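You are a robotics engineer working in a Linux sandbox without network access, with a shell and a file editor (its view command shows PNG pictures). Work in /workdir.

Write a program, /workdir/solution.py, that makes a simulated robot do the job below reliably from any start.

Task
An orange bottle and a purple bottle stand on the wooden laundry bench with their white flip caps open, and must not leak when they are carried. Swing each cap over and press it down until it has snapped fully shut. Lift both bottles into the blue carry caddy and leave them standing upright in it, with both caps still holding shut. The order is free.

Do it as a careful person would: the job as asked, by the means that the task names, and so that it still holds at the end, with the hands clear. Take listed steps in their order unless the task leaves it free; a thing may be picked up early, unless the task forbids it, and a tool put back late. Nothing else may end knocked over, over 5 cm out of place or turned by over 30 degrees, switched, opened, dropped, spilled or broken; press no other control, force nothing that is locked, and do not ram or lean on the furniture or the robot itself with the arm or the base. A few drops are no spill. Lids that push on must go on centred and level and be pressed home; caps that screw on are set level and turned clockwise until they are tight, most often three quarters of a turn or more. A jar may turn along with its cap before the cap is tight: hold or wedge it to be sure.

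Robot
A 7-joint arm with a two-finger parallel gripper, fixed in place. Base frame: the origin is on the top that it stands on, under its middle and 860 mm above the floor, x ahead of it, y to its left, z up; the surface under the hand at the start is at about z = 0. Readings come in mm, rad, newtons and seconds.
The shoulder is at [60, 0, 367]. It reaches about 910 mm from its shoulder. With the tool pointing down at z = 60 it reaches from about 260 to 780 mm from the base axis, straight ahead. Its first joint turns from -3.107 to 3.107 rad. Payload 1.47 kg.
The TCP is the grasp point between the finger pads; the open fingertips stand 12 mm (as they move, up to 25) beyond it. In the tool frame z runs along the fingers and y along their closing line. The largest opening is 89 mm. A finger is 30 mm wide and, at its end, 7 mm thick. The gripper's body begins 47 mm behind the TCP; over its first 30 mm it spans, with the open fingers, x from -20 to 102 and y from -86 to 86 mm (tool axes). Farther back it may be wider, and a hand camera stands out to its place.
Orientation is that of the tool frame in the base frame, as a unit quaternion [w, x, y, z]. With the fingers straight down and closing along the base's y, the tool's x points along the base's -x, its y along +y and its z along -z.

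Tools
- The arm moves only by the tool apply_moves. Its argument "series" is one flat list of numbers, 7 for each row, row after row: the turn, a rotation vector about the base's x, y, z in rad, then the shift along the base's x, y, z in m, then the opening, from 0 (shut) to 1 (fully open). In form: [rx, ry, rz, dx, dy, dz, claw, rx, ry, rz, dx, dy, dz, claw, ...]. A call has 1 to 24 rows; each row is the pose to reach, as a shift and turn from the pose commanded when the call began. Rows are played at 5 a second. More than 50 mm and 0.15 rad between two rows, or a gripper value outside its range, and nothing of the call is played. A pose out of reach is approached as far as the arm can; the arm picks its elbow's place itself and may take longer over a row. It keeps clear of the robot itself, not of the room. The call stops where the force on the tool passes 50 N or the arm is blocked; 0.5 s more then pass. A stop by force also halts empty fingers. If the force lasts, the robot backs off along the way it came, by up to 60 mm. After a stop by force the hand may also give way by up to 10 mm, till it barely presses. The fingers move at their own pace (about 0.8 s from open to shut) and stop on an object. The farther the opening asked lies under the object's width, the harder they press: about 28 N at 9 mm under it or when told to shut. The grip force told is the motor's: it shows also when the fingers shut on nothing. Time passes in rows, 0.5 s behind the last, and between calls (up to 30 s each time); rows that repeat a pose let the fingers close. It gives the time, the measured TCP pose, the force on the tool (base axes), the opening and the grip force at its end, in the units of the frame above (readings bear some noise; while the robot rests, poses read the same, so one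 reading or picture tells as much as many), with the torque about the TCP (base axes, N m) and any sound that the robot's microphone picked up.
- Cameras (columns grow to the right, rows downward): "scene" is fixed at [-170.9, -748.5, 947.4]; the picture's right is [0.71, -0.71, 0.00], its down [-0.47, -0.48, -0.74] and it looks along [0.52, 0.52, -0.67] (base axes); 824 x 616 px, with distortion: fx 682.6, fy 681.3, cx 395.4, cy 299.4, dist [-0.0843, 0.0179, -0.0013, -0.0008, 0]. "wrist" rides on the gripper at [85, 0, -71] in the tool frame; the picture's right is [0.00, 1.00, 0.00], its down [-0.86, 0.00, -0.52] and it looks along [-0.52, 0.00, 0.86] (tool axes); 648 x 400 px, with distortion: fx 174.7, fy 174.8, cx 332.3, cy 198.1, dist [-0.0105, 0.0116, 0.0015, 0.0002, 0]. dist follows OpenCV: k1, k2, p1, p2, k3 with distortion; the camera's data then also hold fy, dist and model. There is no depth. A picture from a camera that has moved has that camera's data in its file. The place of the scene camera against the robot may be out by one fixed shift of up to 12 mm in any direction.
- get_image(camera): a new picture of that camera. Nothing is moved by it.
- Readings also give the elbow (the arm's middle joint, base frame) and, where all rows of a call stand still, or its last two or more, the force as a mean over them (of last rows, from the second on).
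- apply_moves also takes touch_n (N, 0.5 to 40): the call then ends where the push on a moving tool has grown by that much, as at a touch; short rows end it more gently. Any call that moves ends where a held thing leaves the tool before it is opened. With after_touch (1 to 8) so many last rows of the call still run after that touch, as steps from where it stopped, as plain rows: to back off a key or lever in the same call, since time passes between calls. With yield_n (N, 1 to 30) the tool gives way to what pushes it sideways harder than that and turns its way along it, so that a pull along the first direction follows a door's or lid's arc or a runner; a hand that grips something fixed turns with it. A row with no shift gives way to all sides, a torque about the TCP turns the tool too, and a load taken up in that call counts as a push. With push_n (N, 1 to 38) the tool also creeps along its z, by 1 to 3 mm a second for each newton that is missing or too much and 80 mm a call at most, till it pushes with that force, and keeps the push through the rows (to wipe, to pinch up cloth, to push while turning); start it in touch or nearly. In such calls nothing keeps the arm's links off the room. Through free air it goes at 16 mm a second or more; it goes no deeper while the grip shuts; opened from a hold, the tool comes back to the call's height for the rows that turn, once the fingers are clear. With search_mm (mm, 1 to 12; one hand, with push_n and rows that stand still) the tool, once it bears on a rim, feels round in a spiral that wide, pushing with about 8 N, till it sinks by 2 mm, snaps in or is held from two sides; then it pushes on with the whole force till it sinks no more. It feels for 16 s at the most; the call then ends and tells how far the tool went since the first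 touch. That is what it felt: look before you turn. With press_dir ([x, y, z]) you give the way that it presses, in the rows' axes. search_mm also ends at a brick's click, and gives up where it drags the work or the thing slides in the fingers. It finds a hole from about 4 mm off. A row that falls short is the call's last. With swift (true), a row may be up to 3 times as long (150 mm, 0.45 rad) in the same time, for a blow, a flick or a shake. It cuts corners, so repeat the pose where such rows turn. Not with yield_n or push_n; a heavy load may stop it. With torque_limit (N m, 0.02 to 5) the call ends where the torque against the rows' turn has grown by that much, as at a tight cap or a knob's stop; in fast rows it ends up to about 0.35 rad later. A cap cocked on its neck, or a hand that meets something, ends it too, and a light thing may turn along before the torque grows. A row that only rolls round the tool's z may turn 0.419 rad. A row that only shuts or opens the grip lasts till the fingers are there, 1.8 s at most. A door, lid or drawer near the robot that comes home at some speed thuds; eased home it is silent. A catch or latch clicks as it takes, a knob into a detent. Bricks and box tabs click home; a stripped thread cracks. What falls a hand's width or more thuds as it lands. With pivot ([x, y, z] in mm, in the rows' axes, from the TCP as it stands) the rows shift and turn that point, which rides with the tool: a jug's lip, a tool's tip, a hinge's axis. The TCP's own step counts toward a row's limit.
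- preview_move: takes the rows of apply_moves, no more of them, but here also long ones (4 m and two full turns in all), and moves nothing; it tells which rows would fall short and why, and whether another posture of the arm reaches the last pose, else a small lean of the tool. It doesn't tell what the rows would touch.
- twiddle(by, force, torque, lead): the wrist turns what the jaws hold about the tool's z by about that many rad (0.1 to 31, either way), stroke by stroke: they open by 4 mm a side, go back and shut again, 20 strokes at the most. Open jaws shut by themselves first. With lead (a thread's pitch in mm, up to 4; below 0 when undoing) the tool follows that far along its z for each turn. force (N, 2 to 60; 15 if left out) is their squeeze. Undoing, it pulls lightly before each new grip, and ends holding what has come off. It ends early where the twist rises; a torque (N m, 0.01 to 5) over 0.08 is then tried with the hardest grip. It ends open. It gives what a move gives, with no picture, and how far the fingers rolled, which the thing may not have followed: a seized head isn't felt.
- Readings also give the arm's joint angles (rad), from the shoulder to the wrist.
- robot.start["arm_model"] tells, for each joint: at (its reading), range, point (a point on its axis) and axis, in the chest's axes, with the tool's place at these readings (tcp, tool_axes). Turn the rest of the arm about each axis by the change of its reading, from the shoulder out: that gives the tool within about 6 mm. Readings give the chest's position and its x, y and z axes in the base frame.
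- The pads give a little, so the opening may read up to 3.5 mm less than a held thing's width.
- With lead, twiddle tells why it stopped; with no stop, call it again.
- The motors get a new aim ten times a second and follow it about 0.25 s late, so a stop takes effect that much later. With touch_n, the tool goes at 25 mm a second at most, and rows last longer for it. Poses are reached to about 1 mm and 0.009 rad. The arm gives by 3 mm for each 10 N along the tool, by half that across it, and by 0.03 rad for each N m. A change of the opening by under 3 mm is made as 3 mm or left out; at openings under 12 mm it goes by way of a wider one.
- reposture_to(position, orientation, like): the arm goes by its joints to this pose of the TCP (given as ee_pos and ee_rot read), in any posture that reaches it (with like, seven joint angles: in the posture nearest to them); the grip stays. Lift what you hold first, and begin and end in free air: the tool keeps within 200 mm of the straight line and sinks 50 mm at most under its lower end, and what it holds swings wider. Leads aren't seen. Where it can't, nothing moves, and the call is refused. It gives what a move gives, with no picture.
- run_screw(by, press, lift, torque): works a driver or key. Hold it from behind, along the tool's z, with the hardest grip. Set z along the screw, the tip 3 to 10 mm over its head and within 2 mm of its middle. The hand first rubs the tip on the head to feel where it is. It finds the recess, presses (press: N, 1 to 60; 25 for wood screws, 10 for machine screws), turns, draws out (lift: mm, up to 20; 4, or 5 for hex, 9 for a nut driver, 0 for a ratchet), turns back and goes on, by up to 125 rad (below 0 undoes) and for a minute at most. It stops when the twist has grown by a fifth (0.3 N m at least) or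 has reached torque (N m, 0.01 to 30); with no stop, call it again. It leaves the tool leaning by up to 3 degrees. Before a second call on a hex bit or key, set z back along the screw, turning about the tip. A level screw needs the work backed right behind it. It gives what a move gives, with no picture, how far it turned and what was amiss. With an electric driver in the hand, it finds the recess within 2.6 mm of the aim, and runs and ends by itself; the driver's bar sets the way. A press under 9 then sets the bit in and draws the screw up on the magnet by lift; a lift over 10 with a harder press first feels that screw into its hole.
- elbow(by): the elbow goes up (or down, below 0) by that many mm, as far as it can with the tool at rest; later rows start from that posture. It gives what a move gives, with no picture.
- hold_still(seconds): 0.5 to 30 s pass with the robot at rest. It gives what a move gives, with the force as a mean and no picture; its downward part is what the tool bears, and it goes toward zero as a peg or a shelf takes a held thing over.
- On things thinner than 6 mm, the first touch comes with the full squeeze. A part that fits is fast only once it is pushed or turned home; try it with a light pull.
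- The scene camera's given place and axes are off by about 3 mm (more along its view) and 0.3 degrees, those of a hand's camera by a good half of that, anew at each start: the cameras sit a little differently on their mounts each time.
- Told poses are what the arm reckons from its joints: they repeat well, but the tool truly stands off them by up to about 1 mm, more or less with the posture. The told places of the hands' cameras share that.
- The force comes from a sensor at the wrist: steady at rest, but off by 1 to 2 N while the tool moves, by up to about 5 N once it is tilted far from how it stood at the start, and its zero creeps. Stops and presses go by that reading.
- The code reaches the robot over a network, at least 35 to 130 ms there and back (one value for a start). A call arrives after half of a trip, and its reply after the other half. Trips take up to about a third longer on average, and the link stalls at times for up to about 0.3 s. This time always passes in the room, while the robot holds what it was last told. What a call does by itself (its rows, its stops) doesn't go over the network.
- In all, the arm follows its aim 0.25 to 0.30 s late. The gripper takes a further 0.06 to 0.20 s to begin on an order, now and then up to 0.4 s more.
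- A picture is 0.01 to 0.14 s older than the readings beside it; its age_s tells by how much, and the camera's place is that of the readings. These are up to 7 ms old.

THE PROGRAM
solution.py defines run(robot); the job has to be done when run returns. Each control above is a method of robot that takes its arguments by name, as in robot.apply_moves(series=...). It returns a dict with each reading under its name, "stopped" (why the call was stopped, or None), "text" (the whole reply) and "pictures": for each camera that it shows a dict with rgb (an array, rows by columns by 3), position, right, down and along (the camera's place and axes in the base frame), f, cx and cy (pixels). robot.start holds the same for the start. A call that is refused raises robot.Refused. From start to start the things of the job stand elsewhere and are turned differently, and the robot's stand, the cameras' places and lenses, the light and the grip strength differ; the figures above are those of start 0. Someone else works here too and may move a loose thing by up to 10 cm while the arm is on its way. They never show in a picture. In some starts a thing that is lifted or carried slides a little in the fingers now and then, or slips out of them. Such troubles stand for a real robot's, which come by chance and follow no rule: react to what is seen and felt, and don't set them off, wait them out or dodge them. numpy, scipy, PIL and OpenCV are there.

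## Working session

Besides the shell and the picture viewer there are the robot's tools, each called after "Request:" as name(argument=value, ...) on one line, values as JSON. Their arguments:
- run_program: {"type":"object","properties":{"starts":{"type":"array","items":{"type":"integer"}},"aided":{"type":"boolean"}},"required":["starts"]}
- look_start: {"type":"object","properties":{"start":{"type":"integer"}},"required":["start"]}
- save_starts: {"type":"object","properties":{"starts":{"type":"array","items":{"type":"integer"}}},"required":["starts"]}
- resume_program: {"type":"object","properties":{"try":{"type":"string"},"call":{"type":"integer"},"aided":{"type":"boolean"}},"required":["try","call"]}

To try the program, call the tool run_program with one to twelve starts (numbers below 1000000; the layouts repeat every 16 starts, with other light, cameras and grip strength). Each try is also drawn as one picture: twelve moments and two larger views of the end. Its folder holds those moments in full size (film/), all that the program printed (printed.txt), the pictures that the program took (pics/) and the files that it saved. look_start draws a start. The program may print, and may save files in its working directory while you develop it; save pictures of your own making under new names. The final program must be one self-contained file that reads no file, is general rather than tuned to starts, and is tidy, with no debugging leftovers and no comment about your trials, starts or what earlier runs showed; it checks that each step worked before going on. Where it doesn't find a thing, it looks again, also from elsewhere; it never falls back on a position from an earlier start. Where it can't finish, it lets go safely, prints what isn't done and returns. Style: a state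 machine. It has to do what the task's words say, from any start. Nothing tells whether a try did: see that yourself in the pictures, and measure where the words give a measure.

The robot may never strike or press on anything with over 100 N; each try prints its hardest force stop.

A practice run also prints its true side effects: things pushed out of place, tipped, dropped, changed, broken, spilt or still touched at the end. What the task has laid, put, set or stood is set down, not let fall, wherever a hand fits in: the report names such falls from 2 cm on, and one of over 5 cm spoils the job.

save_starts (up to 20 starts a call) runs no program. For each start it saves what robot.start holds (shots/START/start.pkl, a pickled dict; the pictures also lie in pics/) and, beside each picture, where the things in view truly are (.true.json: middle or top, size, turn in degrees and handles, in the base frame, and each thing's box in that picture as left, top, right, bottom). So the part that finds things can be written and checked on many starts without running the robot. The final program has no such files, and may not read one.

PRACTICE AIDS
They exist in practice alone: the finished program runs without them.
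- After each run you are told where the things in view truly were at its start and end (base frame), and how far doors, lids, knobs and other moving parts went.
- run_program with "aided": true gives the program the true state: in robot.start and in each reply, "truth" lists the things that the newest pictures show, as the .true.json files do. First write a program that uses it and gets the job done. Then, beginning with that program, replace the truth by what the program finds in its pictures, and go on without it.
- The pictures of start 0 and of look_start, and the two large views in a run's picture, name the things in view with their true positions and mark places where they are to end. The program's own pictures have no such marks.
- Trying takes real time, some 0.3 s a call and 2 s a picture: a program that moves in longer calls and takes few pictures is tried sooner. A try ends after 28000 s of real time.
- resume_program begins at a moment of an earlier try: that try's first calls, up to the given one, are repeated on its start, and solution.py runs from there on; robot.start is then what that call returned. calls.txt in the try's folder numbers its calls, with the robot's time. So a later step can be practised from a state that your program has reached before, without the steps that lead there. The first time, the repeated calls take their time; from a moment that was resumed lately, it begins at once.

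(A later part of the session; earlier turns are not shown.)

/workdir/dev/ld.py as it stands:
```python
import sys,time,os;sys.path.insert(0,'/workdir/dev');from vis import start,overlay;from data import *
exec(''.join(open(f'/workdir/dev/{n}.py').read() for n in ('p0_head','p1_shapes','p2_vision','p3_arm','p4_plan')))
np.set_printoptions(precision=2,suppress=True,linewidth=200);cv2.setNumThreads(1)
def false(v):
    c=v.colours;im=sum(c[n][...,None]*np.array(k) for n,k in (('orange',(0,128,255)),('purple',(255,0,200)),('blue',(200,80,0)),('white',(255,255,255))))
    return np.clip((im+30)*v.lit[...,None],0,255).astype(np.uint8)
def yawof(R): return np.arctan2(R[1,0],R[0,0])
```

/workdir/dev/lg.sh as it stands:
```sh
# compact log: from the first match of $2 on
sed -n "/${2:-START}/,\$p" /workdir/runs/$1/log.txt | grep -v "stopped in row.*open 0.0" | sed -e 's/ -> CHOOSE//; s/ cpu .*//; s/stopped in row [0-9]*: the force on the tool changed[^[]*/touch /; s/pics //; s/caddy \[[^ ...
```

Request:
run_program(starts=[1000,1001,1002,1003,1004,1005,1006,1007,1008,1013,1015,1012], aided=true)

```text
start 1000: the program ran to its end; ended at 120 s after 82 calls; force stops 0; side effects: none; picture: runs/035_start1000/film.png
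truly, at the start (base frame, mm): collar gel flip cap middle [366.0, 55.0, 149.0], turned to 70.0 degrees (shut 0.0, open 150.0); brush rinse flip cap middle [315.0, -68.0, 139.0], turned to 70.0 degrees (shut 0.0, open 150.0); collar gel bottle middle [367.0, 70.0, 66.0], turned 177.0 degrees; carry caddy middle [760.0, 5.0, 105.0], turned 0.0 degrees; brush rinse bottle middle [321.0, -82.0, 61.0], turned 24.0 degrees
truly, at the end (base frame, mm): collar gel flip cap middle [653.0, 68.0, 140.0], turned to -0.0 degrees (shut 0.0, open 150.0); brush rinse flip cap middle [653.0, -51.0, 130.0], turned to -0.0 degrees (shut 0.0, open 150.0); collar gel bottle middle [653.0, 68.0, 70.0], turned -123.0 degrees; carry caddy middle [760.0, 5.0, 105.0], turned 0.0 degrees; brush rinse bottle middle [653.0, -51.0, 65.0], turned -60.0 degrees; electric toothbrush head middle [725.0, 326.0, 205.0], turned to -0.0 degrees (shut 0.0, open 360.0); electric toothbrush button middle [725.0, 321.0, 90.0], slid to -0.0 (shut 0.0, open 3.0); rechargeable battery middle [530.0, 230.0, 25.0], turned 0.0 degrees; rechargeable battery middle [490.0, 215.0, 25.0], turned 0.0 degrees; electric toothbrush middle [725.0, 335.0, 105.0], turned 0.0 degrees; bobbin middle [830.0, 200.0, 6.0], turned 0.0 degrees; rechargeable battery middle [450.0, 230.0, 25.0], turned 0.0 degrees; bobbin middle [820.0, 270.0, 6.0], turned 0.0 degrees; thread reel middle [900.0, 200.0, 22.0], turned 0.0 degrees; thread reel middle [890.0, 280.0, 22.0], turned 0.0 degrees; toothbrush charger middle [640.0, 400.0, 21.0], turned 0.0 degrees
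truly, parts that move: collar gel flip cap turns from 0 (shut) to 150 (open) degrees: 70 at the start, 0 to 70 on the way, -0 at the end; brush rinse flip cap turns from 0 (shut) to 150 (open) degrees: 70 at the start, 0 to 70 on the way, -0 at the end; electric toothbrush head turns from 0 (shut) to 360 (open) degrees: -0 at the start, -0 to -0 on the way, -0 at the end; electric toothbrush button slides from 0 (shut) to 3 (open) mm: -0 at the start, -0 to -0 on the way, -0 at the end; ultraviolet steriliser start button slides from 0 (shut) to 3 (open) mm: -0 at the start, -0 to -0 on the way, -0 at the end; battery charger contact lid turns from 0 (shut) to 160 (open) degrees: -0 at the start, -0 to -0 on the way, -0 at the end; ultraviolet steriliser lid turns from 0 (shut) to 100 (open) degrees: -0 at the start, -0 to -0 on the way, -0 at the end; laundry bench middle top drawer slides from 0 (shut) to 390 (open) mm: 0 at the start, 0 to 0 on the way, 0 at the end

start 1001: the program ran to its end; ended at 130 s after 89 calls; force stops 0; side effects: none; picture: runs/035_start1001/film.png
truly, at the start (base frame, mm): collar gel flip cap middle [127.0, -217.0, 149.0], turned to 70.0 degrees (shut 0.0, open 150.0); brush rinse flip cap middle [185.0, -307.0, 139.0], turned to 70.0 degrees (shut 0.0, open 150.0); collar gel bottle middle [127.0, -202.0, 66.0], turned -180.0 degrees; carry caddy middle [512.0, -502.0, 105.0], turned 128.0 degrees; brush rinse bottle middle [195.0, -319.0, 61.0], turned 40.0 degrees
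truly, at the end (base frame, mm): collar gel flip cap middle [492.0, -380.0, 140.0], turned to -0.0 degrees (shut 0.0, open 150.0); brush rinse flip cap middle [401.0, -451.0, 130.0], turned to -0.0 degrees (shut 0.0, open 150.0); collar gel bottle middle [492.0, -380.0, 70.0], turned -159.0 degrees; carry caddy middle [512.0, -502.0, 105.0], turned 128.0 degrees; brush rinse bottle middle [401.0, -451.0, 65.0], turned 65.0 degrees; rechargeable battery middle [534.0, -230.0, 25.0], turned -45.0 degrees; rechargeable battery middle [573.0, -247.0, 25.0], turned -45.0 degrees; rechargeable battery middle [516.0, -191.0, 25.0], turned -45.0 degrees; mouth guard middle [353.0, -99.0, 5.0], turned -45.0 degrees
truly, parts that move: collar gel flip cap turns from 0 (shut) to 150 (open) degrees: 70 at the start, 0 to 70 on the way, -0 at the end; brush rinse flip cap turns from 0 (shut) to 150 (open) degrees: 70 at the start, 0 to 70 on the way, -0 at the end; electric toothbrush head turns from 0 (shut) to 360 (open) degrees: -0 at the start, -0 to -0 on the way, -0 at the end; electric toothbrush button slides from 0 (shut) to 3 (open) mm: -0 at the start, -0 to -0 on the way, -0 at the end; laundry bench left top drawer slides from 0 (shut) to 390 (open) mm: 0 at the start, 0 to 0 on the way, 0 at the end; ultraviolet steriliser start button slides from 0 (shut) to 3 (open) mm: -0 at the start, -0 to -0 on the way, -0 at the end; laundry bench middle top drawer slides from 0 (shut) to 390 (open) mm: 0 at the start, 0 to 0 on the way, 0 at the end; battery charger contact lid turns from 0 (shut) to 160 (open) degrees: -0 at the start, -0 to -0 on the way, -0 at the end

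start 1002: the program ran to its end; ended at 240 s after 162 calls; force stops 0; side effects: none; picture: runs/035_start1002/film.png
truly, at the start (base frame, mm): collar gel flip cap middle [105.0, -198.0, 149.0], turned to 70.0 degrees (shut 0.0, open 150.0); brush rinse flip cap middle [265.0, -415.0, 139.0], turned to 70.0 degrees (shut 0.0, open 150.0); collar gel bottle middle [119.0, -192.0, 66.0], turned 111.0 degrees; carry caddy middle [577.0, -569.0, 105.0], turned -45.0 degrees; brush rinse bottle middle [270.0, -429.0, 61.0], turned 18.0 degrees
truly, at the end (base frame, mm): collar gel flip cap middle [483.0, -540.0, 140.0], turned to -0.0 degrees (shut 0.0, open 150.0); brush rinse flip cap middle [573.0, -456.0, 130.0], turned to -0.0 degrees (shut 0.0, open 150.0); collar gel bottle middle [483.0, -540.0, 70.0], turned 24.0 degrees; carry caddy middle [595.0, -581.0, 105.0], turned -47.0 degrees; brush rinse bottle middle [573.0, -456.0, 65.0], turned 69.0 degrees; electric toothbrush head middle [778.0, -318.0, 205.0], turned to -0.0 degrees (shut 0.0, open 360.0); rechargeable battery middle [573.0, -247.0, 25.0], turned -45.0 degrees; rechargeable battery middle [534.0, -230.0, 25.0], turned -45.0 degrees; electric toothbrush button middle [775.0, -321.0, 90.0], slid to -0.0 (shut 0.0, open 3.0); rechargeable battery middle [516.0, -191.0, 25.0], turned -45.0 degrees; electric toothbrush middle [785.0, -311.0, 105.0], turned -45.0 degrees
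truly, parts that move: collar gel flip cap turns from 0 (shut) to 150 (open) degrees: 70 at the start, 0 to 70 on the way, -0 at the end; brush rinse flip cap turns from 0 (shut) to 150 (open) degrees: 70 at the start, 0 to 70 on the way, -0 at the end; electric toothbrush head turns from 0 (shut) to 360 (open) degrees: -0 at the start, -0 to -0 on the way, -0 at the end; electric toothbrush button slides from 0 (shut) to 3 (open) mm: -0 at the start, -0 to -0 on the way, -0 at the end; laundry bench middle top drawer slides from 0 (shut) to 390 (open) mm: 0 at the start, 0 to 0 on the way, 0 at the end; laundry bench left top drawer slides from 0 (shut) to 390 (open) mm: 0 at the start, 0 to 0 on the way, 0 at the end; ultraviolet steriliser start button slides from 0 (shut) to 3 (open) mm: -0 at the start, -0 to -0 on the way, -0 at the end; battery charger contact lid turns from 0 (shut) to 160 (open) degrees: -0 at the start, -0 to -0 on the way, -0 at the end

start 1003: the program ran to its end; ended at 132 s after 87 calls; force stops 0; side effects: none; picture: runs/035_start1003/film.png
truly, at the start (base frame, mm): collar gel flip cap middle [534.0, 107.0, 149.0], turned to 70.0 degrees (shut 0.0, open 150.0); brush rinse flip cap middle [602.0, -44.0, 139.0], turned to 70.0 degrees (shut 0.0, open 150.0); collar gel bottle middle [548.0, 102.0, 66.0], turned 72.0 degrees; carry caddy middle [860.0, 5.0, 105.0], turned 0.0 degrees; brush rinse bottle middle [611.0, -32.0, 61.0], turned 145.0 degrees; guard tabs jar middle [440.0, 590.0, 418.0], turned 10.0 degrees; silver dip jar middle [170.0, 590.0, 418.0], turned 12.0 degrees
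truly, at the end (base frame, mm): collar gel flip cap middle [754.0, 66.0, 140.0], turned to -0.0 degrees (shut 0.0, open 150.0); brush rinse flip cap middle [755.0, -56.0, 130.0], turned to -0.0 degrees (shut 0.0, open 150.0); collar gel bottle middle [754.0, 66.0, 70.0], turned 106.0 degrees; carry caddy middle [860.0, 5.0, 105.0], turned 0.0 degrees; brush rinse bottle middle [755.0, -56.0, 65.0], turned 68.0 degrees; rechargeable battery middle [630.0, 230.0, 25.0], turned 0.0 degrees; rechargeable battery middle [590.0, 215.0, 25.0], turned 0.0 degrees; electric toothbrush head middle [825.0, 326.0, 205.0], turned to -0.0 degrees (shut 0.0, open 360.0); rechargeable battery middle [550.0, 230.0, 25.0], turned 0.0 degrees; electric toothbrush button middle [825.0, 321.0, 90.0], slid to -0.0 (shut 0.0, open 3.0)
truly, parts that move: collar gel flip cap turns from 0 (shut) to 150 (open) degrees: 70 at the start, 0 to 70 on the way, -0 at the end; brush rinse flip cap turns from 0 (shut) to 150 (open) degrees: 70 at the start, 0 to 70 on the way, -0 at the end; electric toothbrush head turns from 0 (shut) to 360 (open) degrees: -0 at the start, -0 to -0 on the way, -0 at the end; electric toothbrush button slides from 0 (shut) to 3 (open) mm: -0 at the start, -0 to -0 on the way, -0 at the end; laundry bench middle top drawer slides from 0 (shut) to 390 (open) mm: 0 at the start, 0 to 0 on the way, 0 at the end; battery charger contact lid turns from 0 (shut) to 160 (open) degrees: -0 at the start, -0 to -0 on the way, -0 at the end; ultraviolet steriliser start button slides from 0 (shut) to 3 (open) mm: -0 at the start, -0 to -0 on the way, -0 at the end; ultraviolet steriliser lid turns from 0 (shut) to 100 (open) degrees: -0 at the start, -0 to -0 on the way, -0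 at the end

start 1004: the program ran to its end; ended at 218 s after 147 calls; force stops 0; side effects: none; picture: runs/035_start1004/film.png
truly, at the start (base frame, mm): collar gel flip cap middle [366.0, 96.0, 149.0], turned to 70.0 degrees (shut 0.0, open 150.0); brush rinse flip cap middle [542.0, 48.0, 139.0], turned to 70.0 degrees (shut 0.0, open 150.0); collar gel bottle middle [378.0, 87.0, 66.0], turned 54.0 degrees; carry caddy middle [810.0, 5.0, 105.0], turned 0.0 degrees; brush rinse bottle middle [553.0, 38.0, 61.0], turned 49.0 degrees
truly, at the end (base frame, mm): collar gel flip cap middle [721.0, -62.0, 140.0], turned to -0.0 degrees (shut 0.0, open 150.0); brush rinse flip cap middle [715.0, 56.0, 130.0], turned to -0.0 degrees (shut 0.0, open 150.0); collar gel bottle middle [721.0, -62.0, 70.0], turned -84.0 degrees; carry caddy middle [825.0, -2.0, 105.0], turned 3.0 degrees; brush rinse bottle middle [715.0, 56.0, 65.0], turned 64.0 degrees; electric toothbrush head middle [775.0, 326.0, 205.0], turned to -0.0 degrees (shut 0.0, open 360.0); rechargeable battery middle [580.0, 230.0, 25.0], turned 0.0 degrees; rechargeable battery middle [540.0, 215.0, 25.0], turned 0.0 degrees; electric toothbrush button middle [775.0, 321.0, 90.0], slid to -0.0 (shut 0.0, open 3.0); rechargeable battery middle [500.0, 230.0, 25.0], turned 0.0 degrees; electric toothbrush middle [775.0, 335.0, 105.0], turned 0.0 degrees; bobbin middle [880.0, 200.0, 6.0], turned 0.0 degrees; bobbin middle [870.0, 270.0, 6.0], turned 0.0 degrees; thread reel middle [950.0, 200.0, 22.0], turned 0.0 degrees; thread reel middle [940.0, 280.0, 22.0], turned 0.0 degrees; toothbrush charger middle [690.0, 400.0, 21.0], turned 0.0 degrees
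truly, parts that move: collar gel flip cap turns from 0 (shut) to 150 (open) degrees: 70 at the start, -0 to 70 on the way, -0 at the end; brush rinse flip cap turns from 0 (shut) to 150 (open) degrees: 70 at the start, 0 to 70 on the way, -0 at the end; electric toothbrush head turns from 0 (shut) to 360 (open) degrees: -0 at the start, -0 to -0 on the way, -0 at the end; electric toothbrush button slides from 0 (shut) to 3 (open) mm: -0 at the start, -0 to -0 on the way, -0 at the end; battery charger contact lid turns from 0 (shut) to 160 (open) degrees: -0 at the start, -0 to -0 on the way, -0 at the end; ultraviolet steriliser start button slides from 0 (shut) to 3 (open) mm: -0 at the start, -0 to -0 on the way, -0 at the end; ultraviolet steriliser lid turns from 0 (shut) to 100 (open) degrees: -0 at the start, -0 to -0 on the way, -0 at the end

start 1005: the program ran to its end; ended at 137 s after 94 calls; force stops 0; side effects: none; picture: runs/035_start1005/film.png
truly, at the start (base frame, mm): collar gel flip cap middle [420.0, -59.0, 149.0], turned to 70.0 degrees (shut 0.0, open 150.0); brush rinse flip cap middle [326.0, 9.0, 139.0], turned to 70.0 degrees (shut 0.0, open 150.0); collar gel bottle middle [422.0, -44.0, 66.0], turned 172.0 degrees; carry caddy middle [901.0, -47.0, 105.0], turned -175.0 degrees; brush rinse bottle middle [317.0, 21.0, 61.0], turned -143.0 degrees
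truly, at the end (base frame, mm): collar gel flip cap middle [791.0, 16.0, 140.0], turned to -0.0 degrees (shut 0.0, open 150.0); brush rinse flip cap middle [803.0, -107.0, 130.0], turned to -0.0 degrees (shut 0.0, open 150.0); collar gel bottle middle [791.0, 16.0, 70.0], turned 138.0 degrees; carry caddy middle [901.0, -47.0, 105.0], turned -175.0 degrees; brush rinse bottle middle [803.0, -107.0, 65.0], turned 50.0 degrees; electric toothbrush head middle [825.0, 326.0, 205.0], turned to -0.0 degrees (shut 0.0, open 360.0); rechargeable battery middle [630.0, 230.0, 25.0], turned 0.0 degrees; rechargeable battery middle [590.0, 215.0, 25.0], turned 0.0 degrees; electric toothbrush button middle [825.0, 321.0, 90.0], slid to -0.0 (shut 0.0, open 3.0); bobbin middle [930.0, 200.0, 6.0], turned 0.0 degrees; electric toothbrush middle [825.0, 335.0, 105.0], turned 0.0 degrees; rechargeable battery middle [550.0, 230.0, 25.0], turned 0.0 degrees; thread reel middle [1000.0, 200.0, 22.0], turned 0.0 degrees; bobbin middle [920.0, 270.0, 6.0], turned 0.0 degrees
truly, parts that move: collar gel flip cap turns from 0 (shut) to 150 (open) degrees: 70 at the start, 0 to 70 on the way, -0 at the end; brush rinse flip cap turns from 0 (shut) to 150 (open) degrees: 70 at the start, 0 to 70 on the way, -0 at the end; electric toothbrush head turns from 0 (shut) to 360 (open) degrees: -0 at the start, -0 to -0 on the way, -0 at the end; electric toothbrush button slides from 0 (shut) to 3 (open) mm: -0 at the start, -0 to -0 on the way, -0 at the end; ultraviolet steriliser start button slides from 0 (shut) to 3 (open) mm: -0 at the start, -0 to -0 on the way, -0 at the end; ultraviolet steriliser lid turns from 0 (shut) to 100 (open) degrees: -0 at the start, -0 to -0 on the way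, -0 at the end; laundry bench left top drawer slides from 0 (shut) to 390 (open) mm: 0 at the start, 0 to 0 on the way, 0 at the end; laundry bench middle top drawer slides from 0 (shut) to 390 (open) mm: 0 at the start, 0 to 0 on the way, 0 at the end

start 1006: the program ran to its end; ended at 120 s after 82 calls; force stops 0; side effects: none; picture: runs/035_start1006/film.png
truly, at the start (base frame, mm): collar gel flip cap middle [564.0, 81.0, 149.0], turned to 70.0 degrees (shut 0.0, open 150.0); brush rinse flip cap middle [472.0, -63.0, 139.0], turned to 70.0 degrees (shut 0.0, open 150.0); collar gel bottle middle [573.0, 69.0, 66.0], turned 36.0 degrees; carry caddy middle [860.0, 5.0, 105.0], turned 0.0 degrees; brush rinse bottle middle [464.0, -76.0, 61.0], turned -34.0 degrees
truly, at the end (base frame, mm): collar gel flip cap middle [753.0, -59.0, 140.0], turned to -0.0 degrees (shut 0.0, open 150.0); brush rinse flip cap middle [768.0, 62.0, 130.0], turned to -0.0 degrees (shut 0.0, open 150.0); collar gel bottle middle [753.0, -59.0, 70.0], turned 45.0 degrees; carry caddy middle [860.0, 5.0, 105.0], turned 0.0 degrees; brush rinse bottle middle [768.0, 62.0, 65.0], turned 119.0 degrees; rechargeable battery middle [630.0, 230.0, 25.0], turned 0.0 degrees; rechargeable battery middle [590.0, 215.0, 25.0], turned 0.0 degrees; electric toothbrush head middle [825.0, 326.0, 205.0], turned to -0.0 degrees (shut 0.0, open 360.0); electric toothbrush button middle [825.0, 321.0, 90.0], slid to -0.0 (shut 0.0, open 3.0)
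truly, parts that move: collar gel flip cap turns from 0 (shut) to 150 (open) degrees: 70 at the start, -0 to 70 on the way, -0 at the end; brush rinse flip cap turns from 0 (shut) to 150 (open) degrees: 70 at the start, 0 to 70 on the way, -0 at the end; electric toothbrush head turns from 0 (shut) to 360 (open) degrees: -0 at the start, -0 to -0 on the way, -0 at the end; electric toothbrush button slides from 0 (shut) to 3 (open) mm: -0 at the start, -0 to -0 on the way, -0 at the end; ultraviolet steriliser start button slides from 0 (shut) to 3 (open) mm: -0 at the start, -0 to -0 on the way, -0 at the end; laundry bench middle top drawer slides from 0 (shut) to 390 (open) mm: 0 at the start, 0 to 0 on the way, 0 at the end; battery charger contact lid turns from 0 (shut) to 160 (open) degrees: -0 at the start, -0 to -0 on the way, -0 at the end

start 1007: the program ran to its end; ended at 153 s after 99 calls; force stops 0; side effects: none; picture: runs/035_start1007/film.png
truly, at the start (base frame, mm): collar gel flip cap middle [230.0, -117.0, 149.0], turned to 70.0 degrees (shut 0.0, open 150.0); brush rinse flip cap middle [504.0, -102.0, 139.0], turned to 70.0 degrees (shut 0.0, open 150.0); collar gel bottle middle [235.0, -103.0, 66.0], turned 161.0 degrees; carry caddy middle [807.0, 13.0, 105.0], turned 9.0 degrees; brush rinse bottle middle [518.0, -109.0, 61.0], turned 64.0 degrees; guard tabs jar middle [440.0, 590.0, 418.0], turned 10.0 degrees; silver dip jar middle [170.0, 590.0, 418.0], turned 12.0 degrees
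truly, at the end (base frame, mm): collar gel flip cap middle [710.0, -56.0, 140.0], turned to -0.0 degrees (shut 0.0, open 150.0); brush rinse flip cap middle [694.0, 56.0, 130.0], turned to -0.0 degrees (shut 0.0, open 150.0); collar gel bottle middle [710.0, -56.0, 70.0], turned 95.0 degrees; carry caddy middle [807.0, 13.0, 105.0], turned 9.0 degrees; brush rinse bottle middle [694.0, 56.0, 65.0], turned 83.0 degrees; rechargeable battery middle [590.0, 215.0, 25.0], turned 0.0 degrees; rechargeable battery middle [630.0, 230.0, 25.0], turned 0.0 degrees; electric toothbrush head middle [825.0, 326.0, 205.0], turned to -0.0 degrees (shut 0.0, open 360.0); rechargeable battery middle [550.0, 230.0, 25.0], turned 0.0 degrees; electric toothbrush button middle [825.0, 321.0, 90.0], slid to -0.0 (shut 0.0, open 3.0); electric toothbrush middle [825.0, 335.0, 105.0], turned 0.0 degrees; bobbin middle [930.0, 200.0, 6.0], turned 0.0 degrees; battery charger contact lid middle [570.0, 405.0, 70.0], turned to -0.0 degrees (shut 0.0, open 160.0); mouth guard middle [370.0, 180.0, 5.0], turned 0.0 degrees; toothbrush middle [392.0, 270.0, 9.0], turned -90.0 degrees; bobbin middle [920.0, 270.0, 6.0], turned 0.0 degrees
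truly, parts that move: collar gel flip cap turns from 0 (shut) to 150 (open) degrees: 70 at the start, 0 to 70 on the way, -0 at the end; brush rinse flip cap turns from 0 (shut) to 150 (open) degrees: 70 at the start, 0 to 70 on the way, -0 at the end; electric toothbrush head turns from 0 (shut) to 360 (open) degrees: -0 at the start, -0 to -0 on the way, -0 at the end; electric toothbrush button slides from 0 (shut) to 3 (open) mm: -0 at the start, -0 to -0 on the way, -0 at the end; laundry bench middle top drawer slides from 0 (shut) to 390 (open) mm: 0 at the start, 0 to 0 on the way, 0 at the end; laundry bench left top drawer slides from 0 (shut) to 390 (open) mm: 0 at the start, 0 to 0 on the way, 0 at the end; battery charger contact lid turns from 0 (shut) to 160 (open) degrees: -0 at the start, -0 to -0 on the way, -0 at the end; ultraviolet steriliser start button slides from 0 (shut) to 3 (open) mm: -0 at the start, -0 to -0 on the way, -0 at the end

start 1008: the program ran to its end; ended at 131 s after 88 calls; force stops 0; side effects: none; picture: runs/035_start1008/film.png
truly, at the start (base frame, mm): collar gel flip cap middle [170.0, -202.0, 149.0], turned to 70.0 degrees (shut 0.0, open 150.0); brush rinse flip cap middle [309.0, -326.0, 139.0], turned to 70.0 degrees (shut 0.0, open 150.0); collar gel bottle middle [175.0, -187.0, 66.0], turned 163.0 degrees; carry caddy middle [498.0, -508.0, 105.0], turned -35.0 degrees; brush rinse bottle middle [324.0, -329.0, 61.0], turned 78.0 degrees
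truly, at the end (base frame, mm): collar gel flip cap middle [534.0, -456.0, 140.0], turned to -0.0 degrees (shut 0.0, open 150.0); brush rinse flip cap middle [464.0, -409.0, 130.0], turned to -0.0 degrees (shut 0.0, open 150.0); collar gel bottle middle [534.0, -456.0, 70.0], turned -140.0 degrees; carry caddy middle [498.0, -508.0, 105.0], turned -35.0 degrees; brush rinse bottle middle [464.0, -409.0, 65.0], turned 54.0 degrees; electric toothbrush head middle [743.0, -282.0, 205.0], turned to -0.0 degrees (shut 0.0, open 360.0); rechargeable battery middle [537.0, -212.0, 25.0], turned -45.0 degrees; rechargeable battery middle [499.0, -194.0, 25.0], turned -45.0 degrees; electric toothbrush button middle [740.0, -286.0, 90.0], slid to -0.0 (shut 0.0, open 3.0); rechargeable battery middle [481.0, -155.0, 25.0], turned -45.0 degrees; electric toothbrush middle [750.0, -275.0, 105.0], turned -45.0 degrees; bobbin middle [728.0, -445.0, 6.0], turned -45.0 degrees; bobbin middle [771.0, -389.0, 6.0], turned -45.0 degrees
truly, parts that move: collar gel flip cap turns from 0 (shut) to 150 (open) degrees: 70 at the start, 0 to 70 on the way, -0 at the end; brush rinse flip cap turns from 0 (shut) to 150 (open) degrees: 70 at the start, 0 to 70 on the way, -0 at the end; electric toothbrush head turns from 0 (shut) to 360 (open) degrees: -0 at the start, -0 to -0 on the way, -0 at the end; electric toothbrush button slides from 0 (shut) to 3 (open) mm: -0 at the start, -0 to -0 on the way, -0 at the end; battery charger contact lid turns from 0 (shut) to 160 (open) degrees: -0 at the start, -0 to -0 on the way, -0 at the end; ultraviolet steriliser start button slides from 0 (shut) to 3 (open) mm: -0 at the start, -0 to -0 on the way, -0 at the end; laundry bench middle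 top drawer slides from 0 (shut) to 390 (open) mm: 0 at the start, 0 to 0 on the way, 0 at the end; laundry bench left top drawer slides from 0 (shut) to 390 (open) mm: 0 at the start, 0 to 0 on the way, 0 at the end

start 1013: the program ran to its end; ended at 130 s after 114 calls; force stops 0; side effects: none; picture: runs/035_start1013/film.png
truly, at the start (base frame, mm): collar gel flip cap middle [259.0, 92.0, 149.0], turned to 70.0 degrees (shut 0.0, open 150.0); brush rinse flip cap middle [760.0, 247.0, 139.0], turned to 70.0 degrees (shut 0.0, open 150.0); collar gel bottle middle [273.0, 99.0, 66.0], turned 116.0 degrees; carry caddy middle [884.0, 32.0, 105.0], turned 0.0 degrees; brush rinse bottle middle [747.0, 239.0, 61.0], turned -58.0 degrees
truly, at the end (base frame, mm): collar gel flip cap middle [765.0, -38.0, 140.0], turned to -0.0 degrees (shut 0.0, open 150.0); brush rinse flip cap middle [790.0, 101.0, 130.0], turned to -0.0 degrees (shut 0.0, open 150.0); collar gel bottle middle [765.0, -38.0, 70.0], turned 88.0 degrees; carry caddy middle [884.0, 35.0, 105.0], turned 0.0 degrees; brush rinse bottle middle [790.0, 101.0, 65.0], turned -57.0 degrees; electric toothbrush head middle [875.0, 326.0, 205.0], turned to -0.0 degrees (shut 0.0, open 360.0); rechargeable battery middle [680.0, 230.0, 25.0], turned 0.0 degrees; rechargeable battery middle [640.0, 215.0, 25.0], turned 0.0 degrees; electric toothbrush button middle [875.0, 321.0, 90.0], slid to -0.0 (shut 0.0, open 3.0); rechargeable battery middle [600.0, 230.0, 25.0], turned 0.0 degrees; electric toothbrush middle [875.0, 335.0, 105.0], turned 0.0 degrees; bobbin middle [980.0, 200.0, 6.0], turned 0.0 degrees; battery charger contact lid middle [620.0, 405.0, 70.0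], turned to -0.0 degrees (shut 0.0, open 160.0); bobbin middle [970.0, 270.0, 6.0], turned 0.0 degrees; toothbrush charger middle [790.0, 400.0, 21.0], turned 0.0 degrees; thread reel middle [1050.0, 200.0, 22.0], turned 0.0 degrees
truly, parts that move: collar gel flip cap turns from 0 (shut) to 150 (open) degrees: 70 at the start, 0 to 70 on the way, -0 at the end; brush rinse flip cap turns from 0 (shut) to 150 (open) degrees: 70 at the start, -0 to 70 on the way, -0 at the end; electric toothbrush head turns from 0 (shut) to 360 (open) degrees: -0 at the start, -0 to -0 on the way, -0 at the end; electric toothbrush button slides from 0 (shut) to 3 (open) mm: -0 at the start, -0 to -0 on the way, -0 at the end; battery charger contact lid turns from 0 (shut) to 160 (open) degrees: -0 at the start, -0 to -0 on the way, -0 at the end; ultrasonic cleaner start button slides from 0 (shut) to 3 (open) mm: -0 at the start, -0 to -0 on the way, -0 at the end; ultraviolet steriliser lid turns from 0 (shut) to 100 (open) degrees: -0 at the start, -0 to -0 on the way, -0 at the end; ultrasonic cleaner lid turns from 0 (shut) to 100 (open) degrees: -0 at the start, -0 to -0 on the way, -0 at the end

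start 1015: the program ran to its end; ended at 146 s after 89 calls; force stops 0; side effects: none; picture: runs/035_start1015/film.png
truly, at the start (base frame, mm): collar gel flip cap middle [229.0, 92.0, 149.0], turned to 70.0 degrees (shut 0.0, open 150.0); brush rinse flip cap middle [502.0, 9.0, 139.0], turned to 70.0 degrees (shut 0.0, open 150.0); collar gel bottle middle [233.0, 77.0, 66.0], turned 15.0 degrees; carry caddy middle [891.0, -40.0, 105.0], turned 3.0 degrees; brush rinse bottle middle [489.0, 1.0, 61.0], turned -60.0 degrees; guard tabs jar middle [440.0, 590.0, 418.0], turned 10.0 degrees; silver dip jar middle [170.0, 590.0, 418.0], turned 12.0 degrees; ultraviolet steriliser lid middle [300.0, 439.0, 88.0], turned to -0.0 degrees (shut 0.0, open 100.0); ultraviolet steriliser start button middle [390.0, 357.0, 40.0], slid to -0.0 (shut 0.0, open 3.0)
truly, at the end (base frame, mm): collar gel flip cap middle [786.0, -109.0, 140.0], turned to -0.0 degrees (shut 0.0, open 150.0); brush rinse flip cap middle [781.0, 12.0, 130.0], turned to -0.0 degrees (shut 0.0, open 150.0); collar gel bottle middle [786.0, -109.0, 70.0], turned -133.0 degrees; carry caddy middle [891.0, -40.0, 105.0], turned 3.0 degrees; brush rinse bottle middle [781.0, 12.0, 65.0], turned 106.0 degrees; electric toothbrush head middle [825.0, 326.0, 205.0], turned to -0.0 degrees (shut 0.0, open 360.0); rechargeable battery middle [630.0, 230.0, 25.0], turned 0.0 degrees; rechargeable battery middle [590.0, 215.0, 25.0], turned 0.0 degrees; electric toothbrush button middle [825.0, 321.0, 90.0], slid to -0.0 (shut 0.0, open 3.0); bobbin middle [930.0, 200.0, 6.0], turned 0.0 degrees; rechargeable battery middle [550.0, 230.0, 25.0], turned 0.0 degrees; electric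 toothbrush middle [825.0, 335.0, 105.0], turned 0.0 degrees; thread reel middle [1000.0, 200.0, 22.0], turned 0.0 degrees; bobbin middle [920.0, 270.0, 6.0], turned 0.0 degrees
truly, parts that move: collar gel flip cap turns from 0 (shut) to 150 (open) degrees: 70 at the start, 0 to 70 on the way, -0 at the end; brush rinse flip cap turns from 0 (shut) to 150 (open) degrees: 70 at the start, 0 to 70 on the way, -0 at the end; ultraviolet steriliser lid turns from 0 (shut) to 100 (open) degrees: -0 at the start, -0 to -0 on the way, -0 at the end; ultraviolet steriliser start button slides from 0 (shut) to 3 (open) mm: -0 at the start, -0 to -0 on the way, -0 at the end; electric toothbrush head turns from 0 (shut) to 360 (open) degrees: -0 at the start, -0 to -0 on the way, -0 at the end; electric toothbrush button slides from 0 (shut) to 3 (open) mm: -0 at the start, -0 to -0 on the way, -0 at the end; battery charger contact lid turns from 0 (shut) to 160 (open) degrees: -0 at the start, -0 to -0 on the way, -0 at the end; laundry bench middle top drawer slides from 0 (shut) to 390 (open) mm: 0 at the start, 0 to 0 on the way, 0 at the end

start 1012: the program ran to its end; ended at 126 s after 88 calls; force stops 0; side effects: none; picture: runs/035_start1012/film.png
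truly, at the start (base frame, mm): collar gel flip cap middle [307.0, 84.0, 149.0], turned to 70.0 degrees (shut 0.0, open 150.0); brush rinse flip cap middle [384.0, -32.0, 139.0], turned to 70.0 degrees (shut 0.0, open 150.0); collar gel bottle middle [308.0, 69.0, 66.0], turned 2.0 degrees; carry caddy middle [806.0, -11.0, 105.0], turned -95.0 degrees; brush rinse bottle middle [394.0, -21.0, 61.0], turned 139.0 degrees
truly, at the end (base frame, mm): collar gel flip cap middle [743.0, -110.0, 140.0], turned to -0.0 degrees (shut 0.0, open 150.0); brush rinse flip cap middle [753.0, 105.0, 130.0], turned to -0.0 degrees (shut 0.0, open 150.0); collar gel bottle middle [743.0, -110.0, 70.0], turned -37.0 degrees; carry caddy middle [806.0, -11.0, 105.0], turned -95.0 degrees; brush rinse bottle middle [753.0, 105.0, 65.0], turned -153.0 degrees; electric toothbrush head middle [875.0, 326.0, 205.0], turned to -0.0 degrees (shut 0.0, open 360.0); rechargeable battery middle [680.0, 230.0, 25.0], turned 0.0 degrees; rechargeable battery middle [640.0, 215.0, 25.0], turned 0.0 degrees; rechargeable battery middle [600.0, 230.0, 25.0], turned 0.0 degrees; electric toothbrush button middle [875.0, 321.0, 90.0], slid to -0.0 (shut 0.0, open 3.0); electric toothbrush middle [875.0, 335.0, 105.0], turned 0.0 degrees; battery charger contact lid middle [620.0, 405.0, 70.0], turned to -0.0 degrees (shut 0.0, open 160.0); bobbin middle [980.0, 200.0, 6.0], turned 0.0 degrees; toothbrush charger middle [790.0, 400.0, 21.0], turned 0.0 degrees; battery charger middle [620.0, 402.0, 36.0], turned 0.0 degrees; bobbin middle [970.0, 270.0, 6.0], turned 0.0 degrees
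truly, parts that move: collar gel flip cap turns from 0 (shut) to 150 (open) degrees: 70 at the start, -0 to 70 on the way, -0 at the end; brush rinse flip cap turns from 0 (shut) to 150 (open) degrees: 70 at the start, 0 to 70 on the way, -0 at the end; electric toothbrush head turns from 0 (shut) to 360 (open) degrees: -0 at the start, -0 to -0 on the way, -0 at the end; electric toothbrush button slides from 0 (shut) to 3 (open) mm: -0 at the start, -0 to -0 on the way, -0 at the end; ultraviolet steriliser start button slides from 0 (shut) to 3 (open) mm: -0 at the start, -0 to -0 on the way, -0 at the end; laundry bench left top drawer slides from 0 (shut) to 390 (open) mm: 0 at the start, 0 to 0 on the way, 0 at the end; ultraviolet steriliser lid turns from 0 (shut) to 100 (open) degrees: -0 at the start, -0 to -0 on the way, -0 at the end; ultrasonic cleaner start button slides from 0 (shut) to 3 (open) mm: -0 at the start, -0 to -0 on the way, -0 at the end
```

```bash
cd /workdir; for s in 1002 1004; do echo "== $s"; sh dev/lg.sh 035_start$s "GRIP" | sed -e 's/flap [0-9]* //' | cut -c1-125 | head -48; done; echo; sh dev/lg.sh 035_start1000 GRIP | head -9 | cut -c1-100
```

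```text
== 1002
78.9 GRIP [12, 13] lean -20 purple [ 267.9 -429.8 61. ] yaw -164 up S err [-0.1 -0.8] -1 -> CARRY
83.3 . [ 449.7 -348.4 146.9] open 39.7
85.0 stopped in row 5: the held thing left the tool; the commanded pose is ['heard: thud'] z 244.0 F [-0.5, -0.3, 0.1] open 2
85.0 CARRY [14] lean -20 cerr [3.8 1.1] 0.0 purple [ 267.9 -429.8 61. ] yaw -164 up S -> PUT_BACK
85.9 . [ 491.8 -390.8 260.2] open 24.0
87.7 . [ 492. -390.8 260.2] open 88.3
87.7 PUT_BACK lean -20 purple [ 491.5 -391. 61. ] yaw 0 up S err [ 40.5 -43. ] -45
91.3 MEASURE_CADDY [15, 16] lean 30 cerr [3.1 2. ] 0.0 purple [ 491.5 -391. 61. ] yaw 0 up S err [ 86.5 -102. ] -36
95.2 INSPECT [17] lean 35 purple [ 408.5 -289.4 22. ] yaw -143 TIP86 S err [ 3.5 -0.4] 1
100.1 INSPECT [18] lean 0 purple [ 406.4 -288.4 20. ] yaw -144 TIP90 S err [1.4 0.6] 0
106.1 UNWIND lean -0 purple [ 406.4 -288.4 20. ] yaw -144 TIP90 S err [1.4 0.6] 0
128.1 touch z 75.2 F [-0.4, -0.3, -1.7] open 67.5
131.1 STAND_UP [19, 20] lean -52 purple [ 371.6 -270.5 61. ] yaw -136 up S err [-33.4 18.5] 8
134.0 INSPECT [21] lean 0 purple [ 368.2 -267.1 61. ] yaw 50 up S err [ 1.2 -1.1] -0
144.5 FOLD_CAP [22] lean -0 purple [ 368.2 -267.1 61. ] yaw 50 up S err [ 1.2 -1.1] -0 -> PRESS_CAP
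152.5 INSPECT [23] lean -0 purple [ 368.1 -267.2 61. ] yaw 51 up S err [ 1.1 -1.2] 1
160.0 GRIP [24] lean -20 purple [ 368.1 -267.2 61. ] yaw 51 up S err [ 1.1 -1.2] 1
164.0 MEASURE_CADDY [25, 26] lean 30 cerr [3.4 0.8] -0.6 purple [ 368.1 -267.2 61. ] yaw 51 up S err [ 1.1 -1.2] 1
167.7 INSPECT [27] lean 1 orange [ 119.6 -192.2 66. ] yaw 115 up S err [ 0.6 -0.2] 4
178.8 GRIP [28, 29] lean -20 orange [ 118.8 -192.2 66. ] yaw 115 up S err [-0.2 -0.2] 4 -> CARRY
185.6 . [ 368.9 -455.3 155.4] open 40.0
189.4 . [ 483.3 -539.5 154.4] open 40.0
192.1 touch z 112.2 F [-0.8, -0.1, -1.5] open 40.0
193.5 . [ 483.5 -539.8 111.9] open 51.6
195.0 . [ 483.2 -539.5 186.6] open 51.6
195.0 CARRY [30] lean -20 cerr [3.4 0.8] -0.6 orange [ 482.7 -540.4 70. ] yaw 27 up S
200.9 INSPECT [31] lean 20 orange [ 484.2 -540.9 70. ] yaw 27 up S err [ 1.2 -0.9] 3
203.6 INSPECT [32] lean -0 purple [ 368.2 -267.5 61. ] yaw -131 up S err [ 1.2 -1.5] -1
216.6 GRIP [33, 34] lean -10 purple [ 367.4 -267.5 61. ] yaw -126 up S err [ 0.4 -1.5] 4 -> CARRY
220.2 . [ 499.4 -334.6 142.2] open 39.2
224.1 . [ 572.1 -457.4 144.8] open 39.2
226.9 touch z 102.2 F [-0.6, 0.0, -2.0] open 39.2
229.1 . [ 572.8 -456.9 101.1] open 51.6
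230.5 . [ 572.7 -456.9 176.4] open 51.6
230.5 CARRY [35] lean -10 cerr [3.4 0.8] -0.6 purple [ 573.1 -457.2 65. ] yaw -107 up S
234.7 INSPECT [36] lean 20 purple [ 574.6 -457.7 65. ] yaw 68 up S err [ 1.6 -1.7] -1
237.5 INSPECT [37] lean 20 orange [ 484.2 -541.4 70. ] yaw 26 up S err [ 1.2 -1.4] 2
239.9 FINISH lean 20 orange [ 484.2 -541.4 70. ] yaw 26 up S err [ 1.2 -1.4] 2 -> DONE
== 1004
69.2 GRIP [12, 13] lean -10 purple [553.2 37.1 61. ] yaw 46 up S err [ 0.2 -0.9] -3 -> CARRY
72.7 . [562.3 69.8 144.3] open 38.8
75.6 . [700.7 68.7 144.1] open 38.8
78.3 touch z 102.8 F [0.1, 0.1, -1.9] open 38.8
79.9 . [701.9 69.6 102.7] open 52.0
81.3 . [701.5 69.1 176.8] open 52.0
81.3 CARRY [14] lean -10 cerr [0.1 1.9] 0.8 purple [700.9 70.7 65. ] yaw 61 up S
84.2 INSPECT [15] lean 20 purple [702.9 70.2 65. ] yaw 56 up S err [0.9 0.2] -8
87.4 INSPECT [16] lean 0 orange [377.5 86.6 66. ] yaw 55 up S err [-0.5 -0.4] 1
99.2 GRIP [17, 18] lean 30 orange [378.6 87.3 66. ] yaw 56 up S err [0.6 0.3] 2 -> CARRY
103.7 . [555.4 -47.4 155.5] open 40.0
105.5 stopped in row 5: the held thing left the tool; the commanded pose is ['heard: thud'] z 255.1 F [-0.5, -0.3, 0.0] open 
105.5 CARRY [19] lean 30 cerr [0.1 1.9] 0.8 orange [378.6 87.3 66. ] yaw 56 up S -> PUT_BACK
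107.5 . [628.5 -60.1 254.9] open 88.8
107.5 PUT_BACK lean 30 orange [628.6 -60.3 66. ] yaw 0 up S err [ 74.6 -11.3] -44
113.1 UNWIND lean -0 orange [628.6 -60.3 66. ] yaw 0 up S err [ 74.6 -11.3] -44
115.2 MEASURE_CADDY [20, 21] lean 30 cerr [0.2 2.7] 0.3 orange [628.6 -60.3 66. ] yaw 0 up S err [138.6 -34.3] -59
118.3 INSPECT [22] lean 35 orange [494.1 -26.1 25. ] yaw -120 TIP85 S err [ 4.1 -0.1] 1
121.7 INSPECT [23] lean -0 orange [491.4 -25.2 20. ] yaw -121 TIP90 S err [1.4 0.8] -0
144.7 touch z 86.6 F [-0.7, -0.1, -2.5] open 67.2
147.7 STAND_UP [24, 25] lean -53 orange [466.2 6.4 66. ] yaw -110 up S err [-23.8 32.4] 11
150.7 INSPECT [26] lean 1 orange [463.5 7. 66. ] yaw 74 up S err [ 0.5 -1. ] -4
160.7 FOLD_CAP [27] lean 0 orange [463.5 7. 66. ] yaw 79 up S err [ 0.5 -1. ] 1 -> PRESS_CAP
168.3 INSPECT [28] lean 0 orange [463.8 6. 66. ] yaw 81 up S err [-0.2 -1. ] 5
175.1 GRIP [29] lean -20 orange [463.8 6. 66. ] yaw 81 up S err [-0.2 -1. ] 5
178.9 MEASURE_CADDY [30, 31] lean 30 cerr [1.3 3.5] -0.4 orange [463.8 6. 66. ] yaw 81 up S err [-0.2 -1. ] 5
191.8 GRIP [32, 33] lean -20 orange [463.8 6. 66. ] yaw 73 up S err [-0.2 -1. ] -3 -> CARRY
199.6 . [583.1 -87.7 154.9] open 40.0
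202.8 . [721.8 -60.7 152.9] open 40.0
205.5 touch z 111.3 F [-0.2, 0.2, -1.6] open 40.0
207.1 . [721.3 -60.9 111.2] open 51.6
208.6 . [721.2 -60.1 186.6] open 51.6
208.6 CARRY [34] lean -20 cerr [1.3 3.5] -0.4 orange [721.3 -61.1 70. ] yaw -87 up S
212.9 INSPECT [35] lean 20 orange [722.3 -62.6 70. ] yaw -82 up S err [ 1.3 -0.6] 2
215.8 INSPECT [36] lean 20 purple [715.3 55.6 65. ] yaw 58 up S err [ 0.3 -0.4] -6
218.3 FINISH lean 20 purple [715.3 55.6 65. ] yaw 58 up S err [ 0.3 -0.4] -6 -> DONE

67.5 GRIP [11, 12] lean -20 orange [365.8 69.5 66. ] yaw -176 flap 0 up S err [-1.2 -0.5] 7 -> CARRY
71.1 . [448.6 75. 152.5] open 40.0
74.4 . [653.9 66.1 155.1] open 40.0
77.2 touch z 112.0 F [0.0, -0.2, -2.2] open 40.0
78.8 . [652.6 65.6 112. ] open 51.6
80.3 . [652.8 65.6 186.6] open 51.6
80.3 CARRY [13] lean -20 cerr [0.9 3.5] -0.3 orange [652.4 67. 70. ] yaw -120 flap 0 up S
83.0 INSPECT [14] lean 20 orange [653.9 68. 70. ] yaw -124 flap 0 up S err [ 0.9 -0. ] -1
86.6 INSPECT [15] lean 0 purple [319.5 -80.7 61. ] yaw 22 flap 0 up S err [-1.5 1.3] -2
```

```bash
cd /workdir; cat > /tmp/q.py <<'E'
exec(open('/workdir/dev/ld.py').read())
import pickle
for d,a,b in(('035_start1002',15,23),('035_start1004',20,28)):
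    L=pickle.load(open(f'/workdir/runs/{d}/log.pkl','rb'))
    for i in range(a,b):
        l=L[i];R=l['R'];T=l['truth']['carry caddy']
        print(i,l['tag'],l['cam'],l['p'],'head %.0f lean %.0f'%(np.degrees(np.arctan2(R[0,1],-R[1,1])),np.degrees(np.arctan2(R[2,0],-R[2,2]))),T['centre'],T['yaw'])
E
python /tmp/q.py; grep "STAND_UP" runs/035_start100[24]/log.txt | cut -c1-260; ls runs/035_start1002/film; awk '$2>106 && $2<135' runs/035_start1002/calls.txt | tr '\n' ';'
```

```text
15 measure_caddy wrist [ 512.3 -494.9  320.2] head -48 lean 30 [577.0, -569.0, 105.0] -45.0
16 measure_caddy scene [ 512.3 -494.9  320.2] head -48 lean 30 [577.0, -569.0, 105.0] -45.0
17 inspect wrist [ 434.2 -339.7  240.6] head -42 lean 35 [577.0, -569.0, 105.0] -45.0
18 inspect wrist [ 408.  -289.9  240.7] head -10 lean 0 [577.0, -569.0, 105.0] -45.0
19 stand_up scene [ 408.  -289.9  240.7] head -10 lean 0 [577.0, -569.0, 105.0] -45.0
20 unwind wrist [ 364.  -231.8   96.4] head -54 lean 38 [577.0, -569.0, 105.0] -45.0
21 inspect wrist [ 372.  -270.8  240.5] head -41 lean 0 [595.0, -581.0, 105.0] -47.0
22 fold_cap wrist [ 368.5 -266.9  202.4] head -115 lean -0 [595.0, -581.0, 105.0] -47.0
20 measure_caddy wrist [711.5   6.  320.8] head 1 lean 30 [814.0, 6.0, 105.0] 0.0
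21 measure_caddy scene [711.5   6.  320.8] head 1 lean 30 [814.0, 6.0, 105.0] 0.0
22 inspect wrist [552.7 -52.2 239.9] head -6 lean 35 [814.0, 6.0, 105.0] 0.0
23 inspect wrist [494.4 -26.1 240.2] head 27 lean -0 [814.0, 6.0, 105.0] 0.0
24 stand_up scene [494.4 -26.1 240.2] head 27 lean -0 [814.0, 6.0, 105.0] 0.0
25 stand_up wrist [426.8  13.9  97.7] head -31 lean 38 [814.0, 6.0, 105.0] 0.0
26 inspect wrist [467.4   5.8 240.8] head 1 lean 1 [825.0, -2.0, 105.0] 3.0
27 fold_cap wrist [462.8   6.4 212. ] head 74 lean -0 [825.0, -2.0, 105.0] 3.0
runs/035_start1002/log.txt:131.1 STAND_UP pics [19, 20] lean -52  purple [ 371.6 -270.5   61. ] yaw -136 flap 0 up snapped err [-33.4  18.5] 8 -> CHOOSE cpu 0.8 J [-1.   1.2  0.5  1.  -0.3  2.   0.3] E [ 232. -234.  433.]
runs/035_start1004/log.txt:147.7 STAND_UP pics [24, 25] lean -53  orange [466.2   6.4  66. ] yaw -110 flap 0 up snapped err [-23.8  32.4] 11 -> CHOOSE cpu 0.7 J [-0.6  1.2  0.8  1.1 -0.4  1.9  0.6] E [ 323. -125.  428.]
00_0s.png
01_8s.png
02_23s.png
03_46s.png
04_70s.png
05_83s.png
06_102s.png
07_122s.png
08_157s.png
09_182s.png
10_211s.png
11_240s.png
82 106.1 s reposture_to;83 106.3 s preview_move;84 108.1 s apply_moves;85 116.0 s apply_moves;86 116.1 s get_image;87 120.6 s apply_moves;88 122.2 s apply_moves;89 122.3 s preview_move;90 125.9 s apply_moves;91 128.1 s apply_moves;92 129.7 s apply_moves;93 131.1 s apply_moves;94 131.3 s preview_move;95 134.0 s apply_moves;96 134.1 s get_image;97 134.7 s preview_move;
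```

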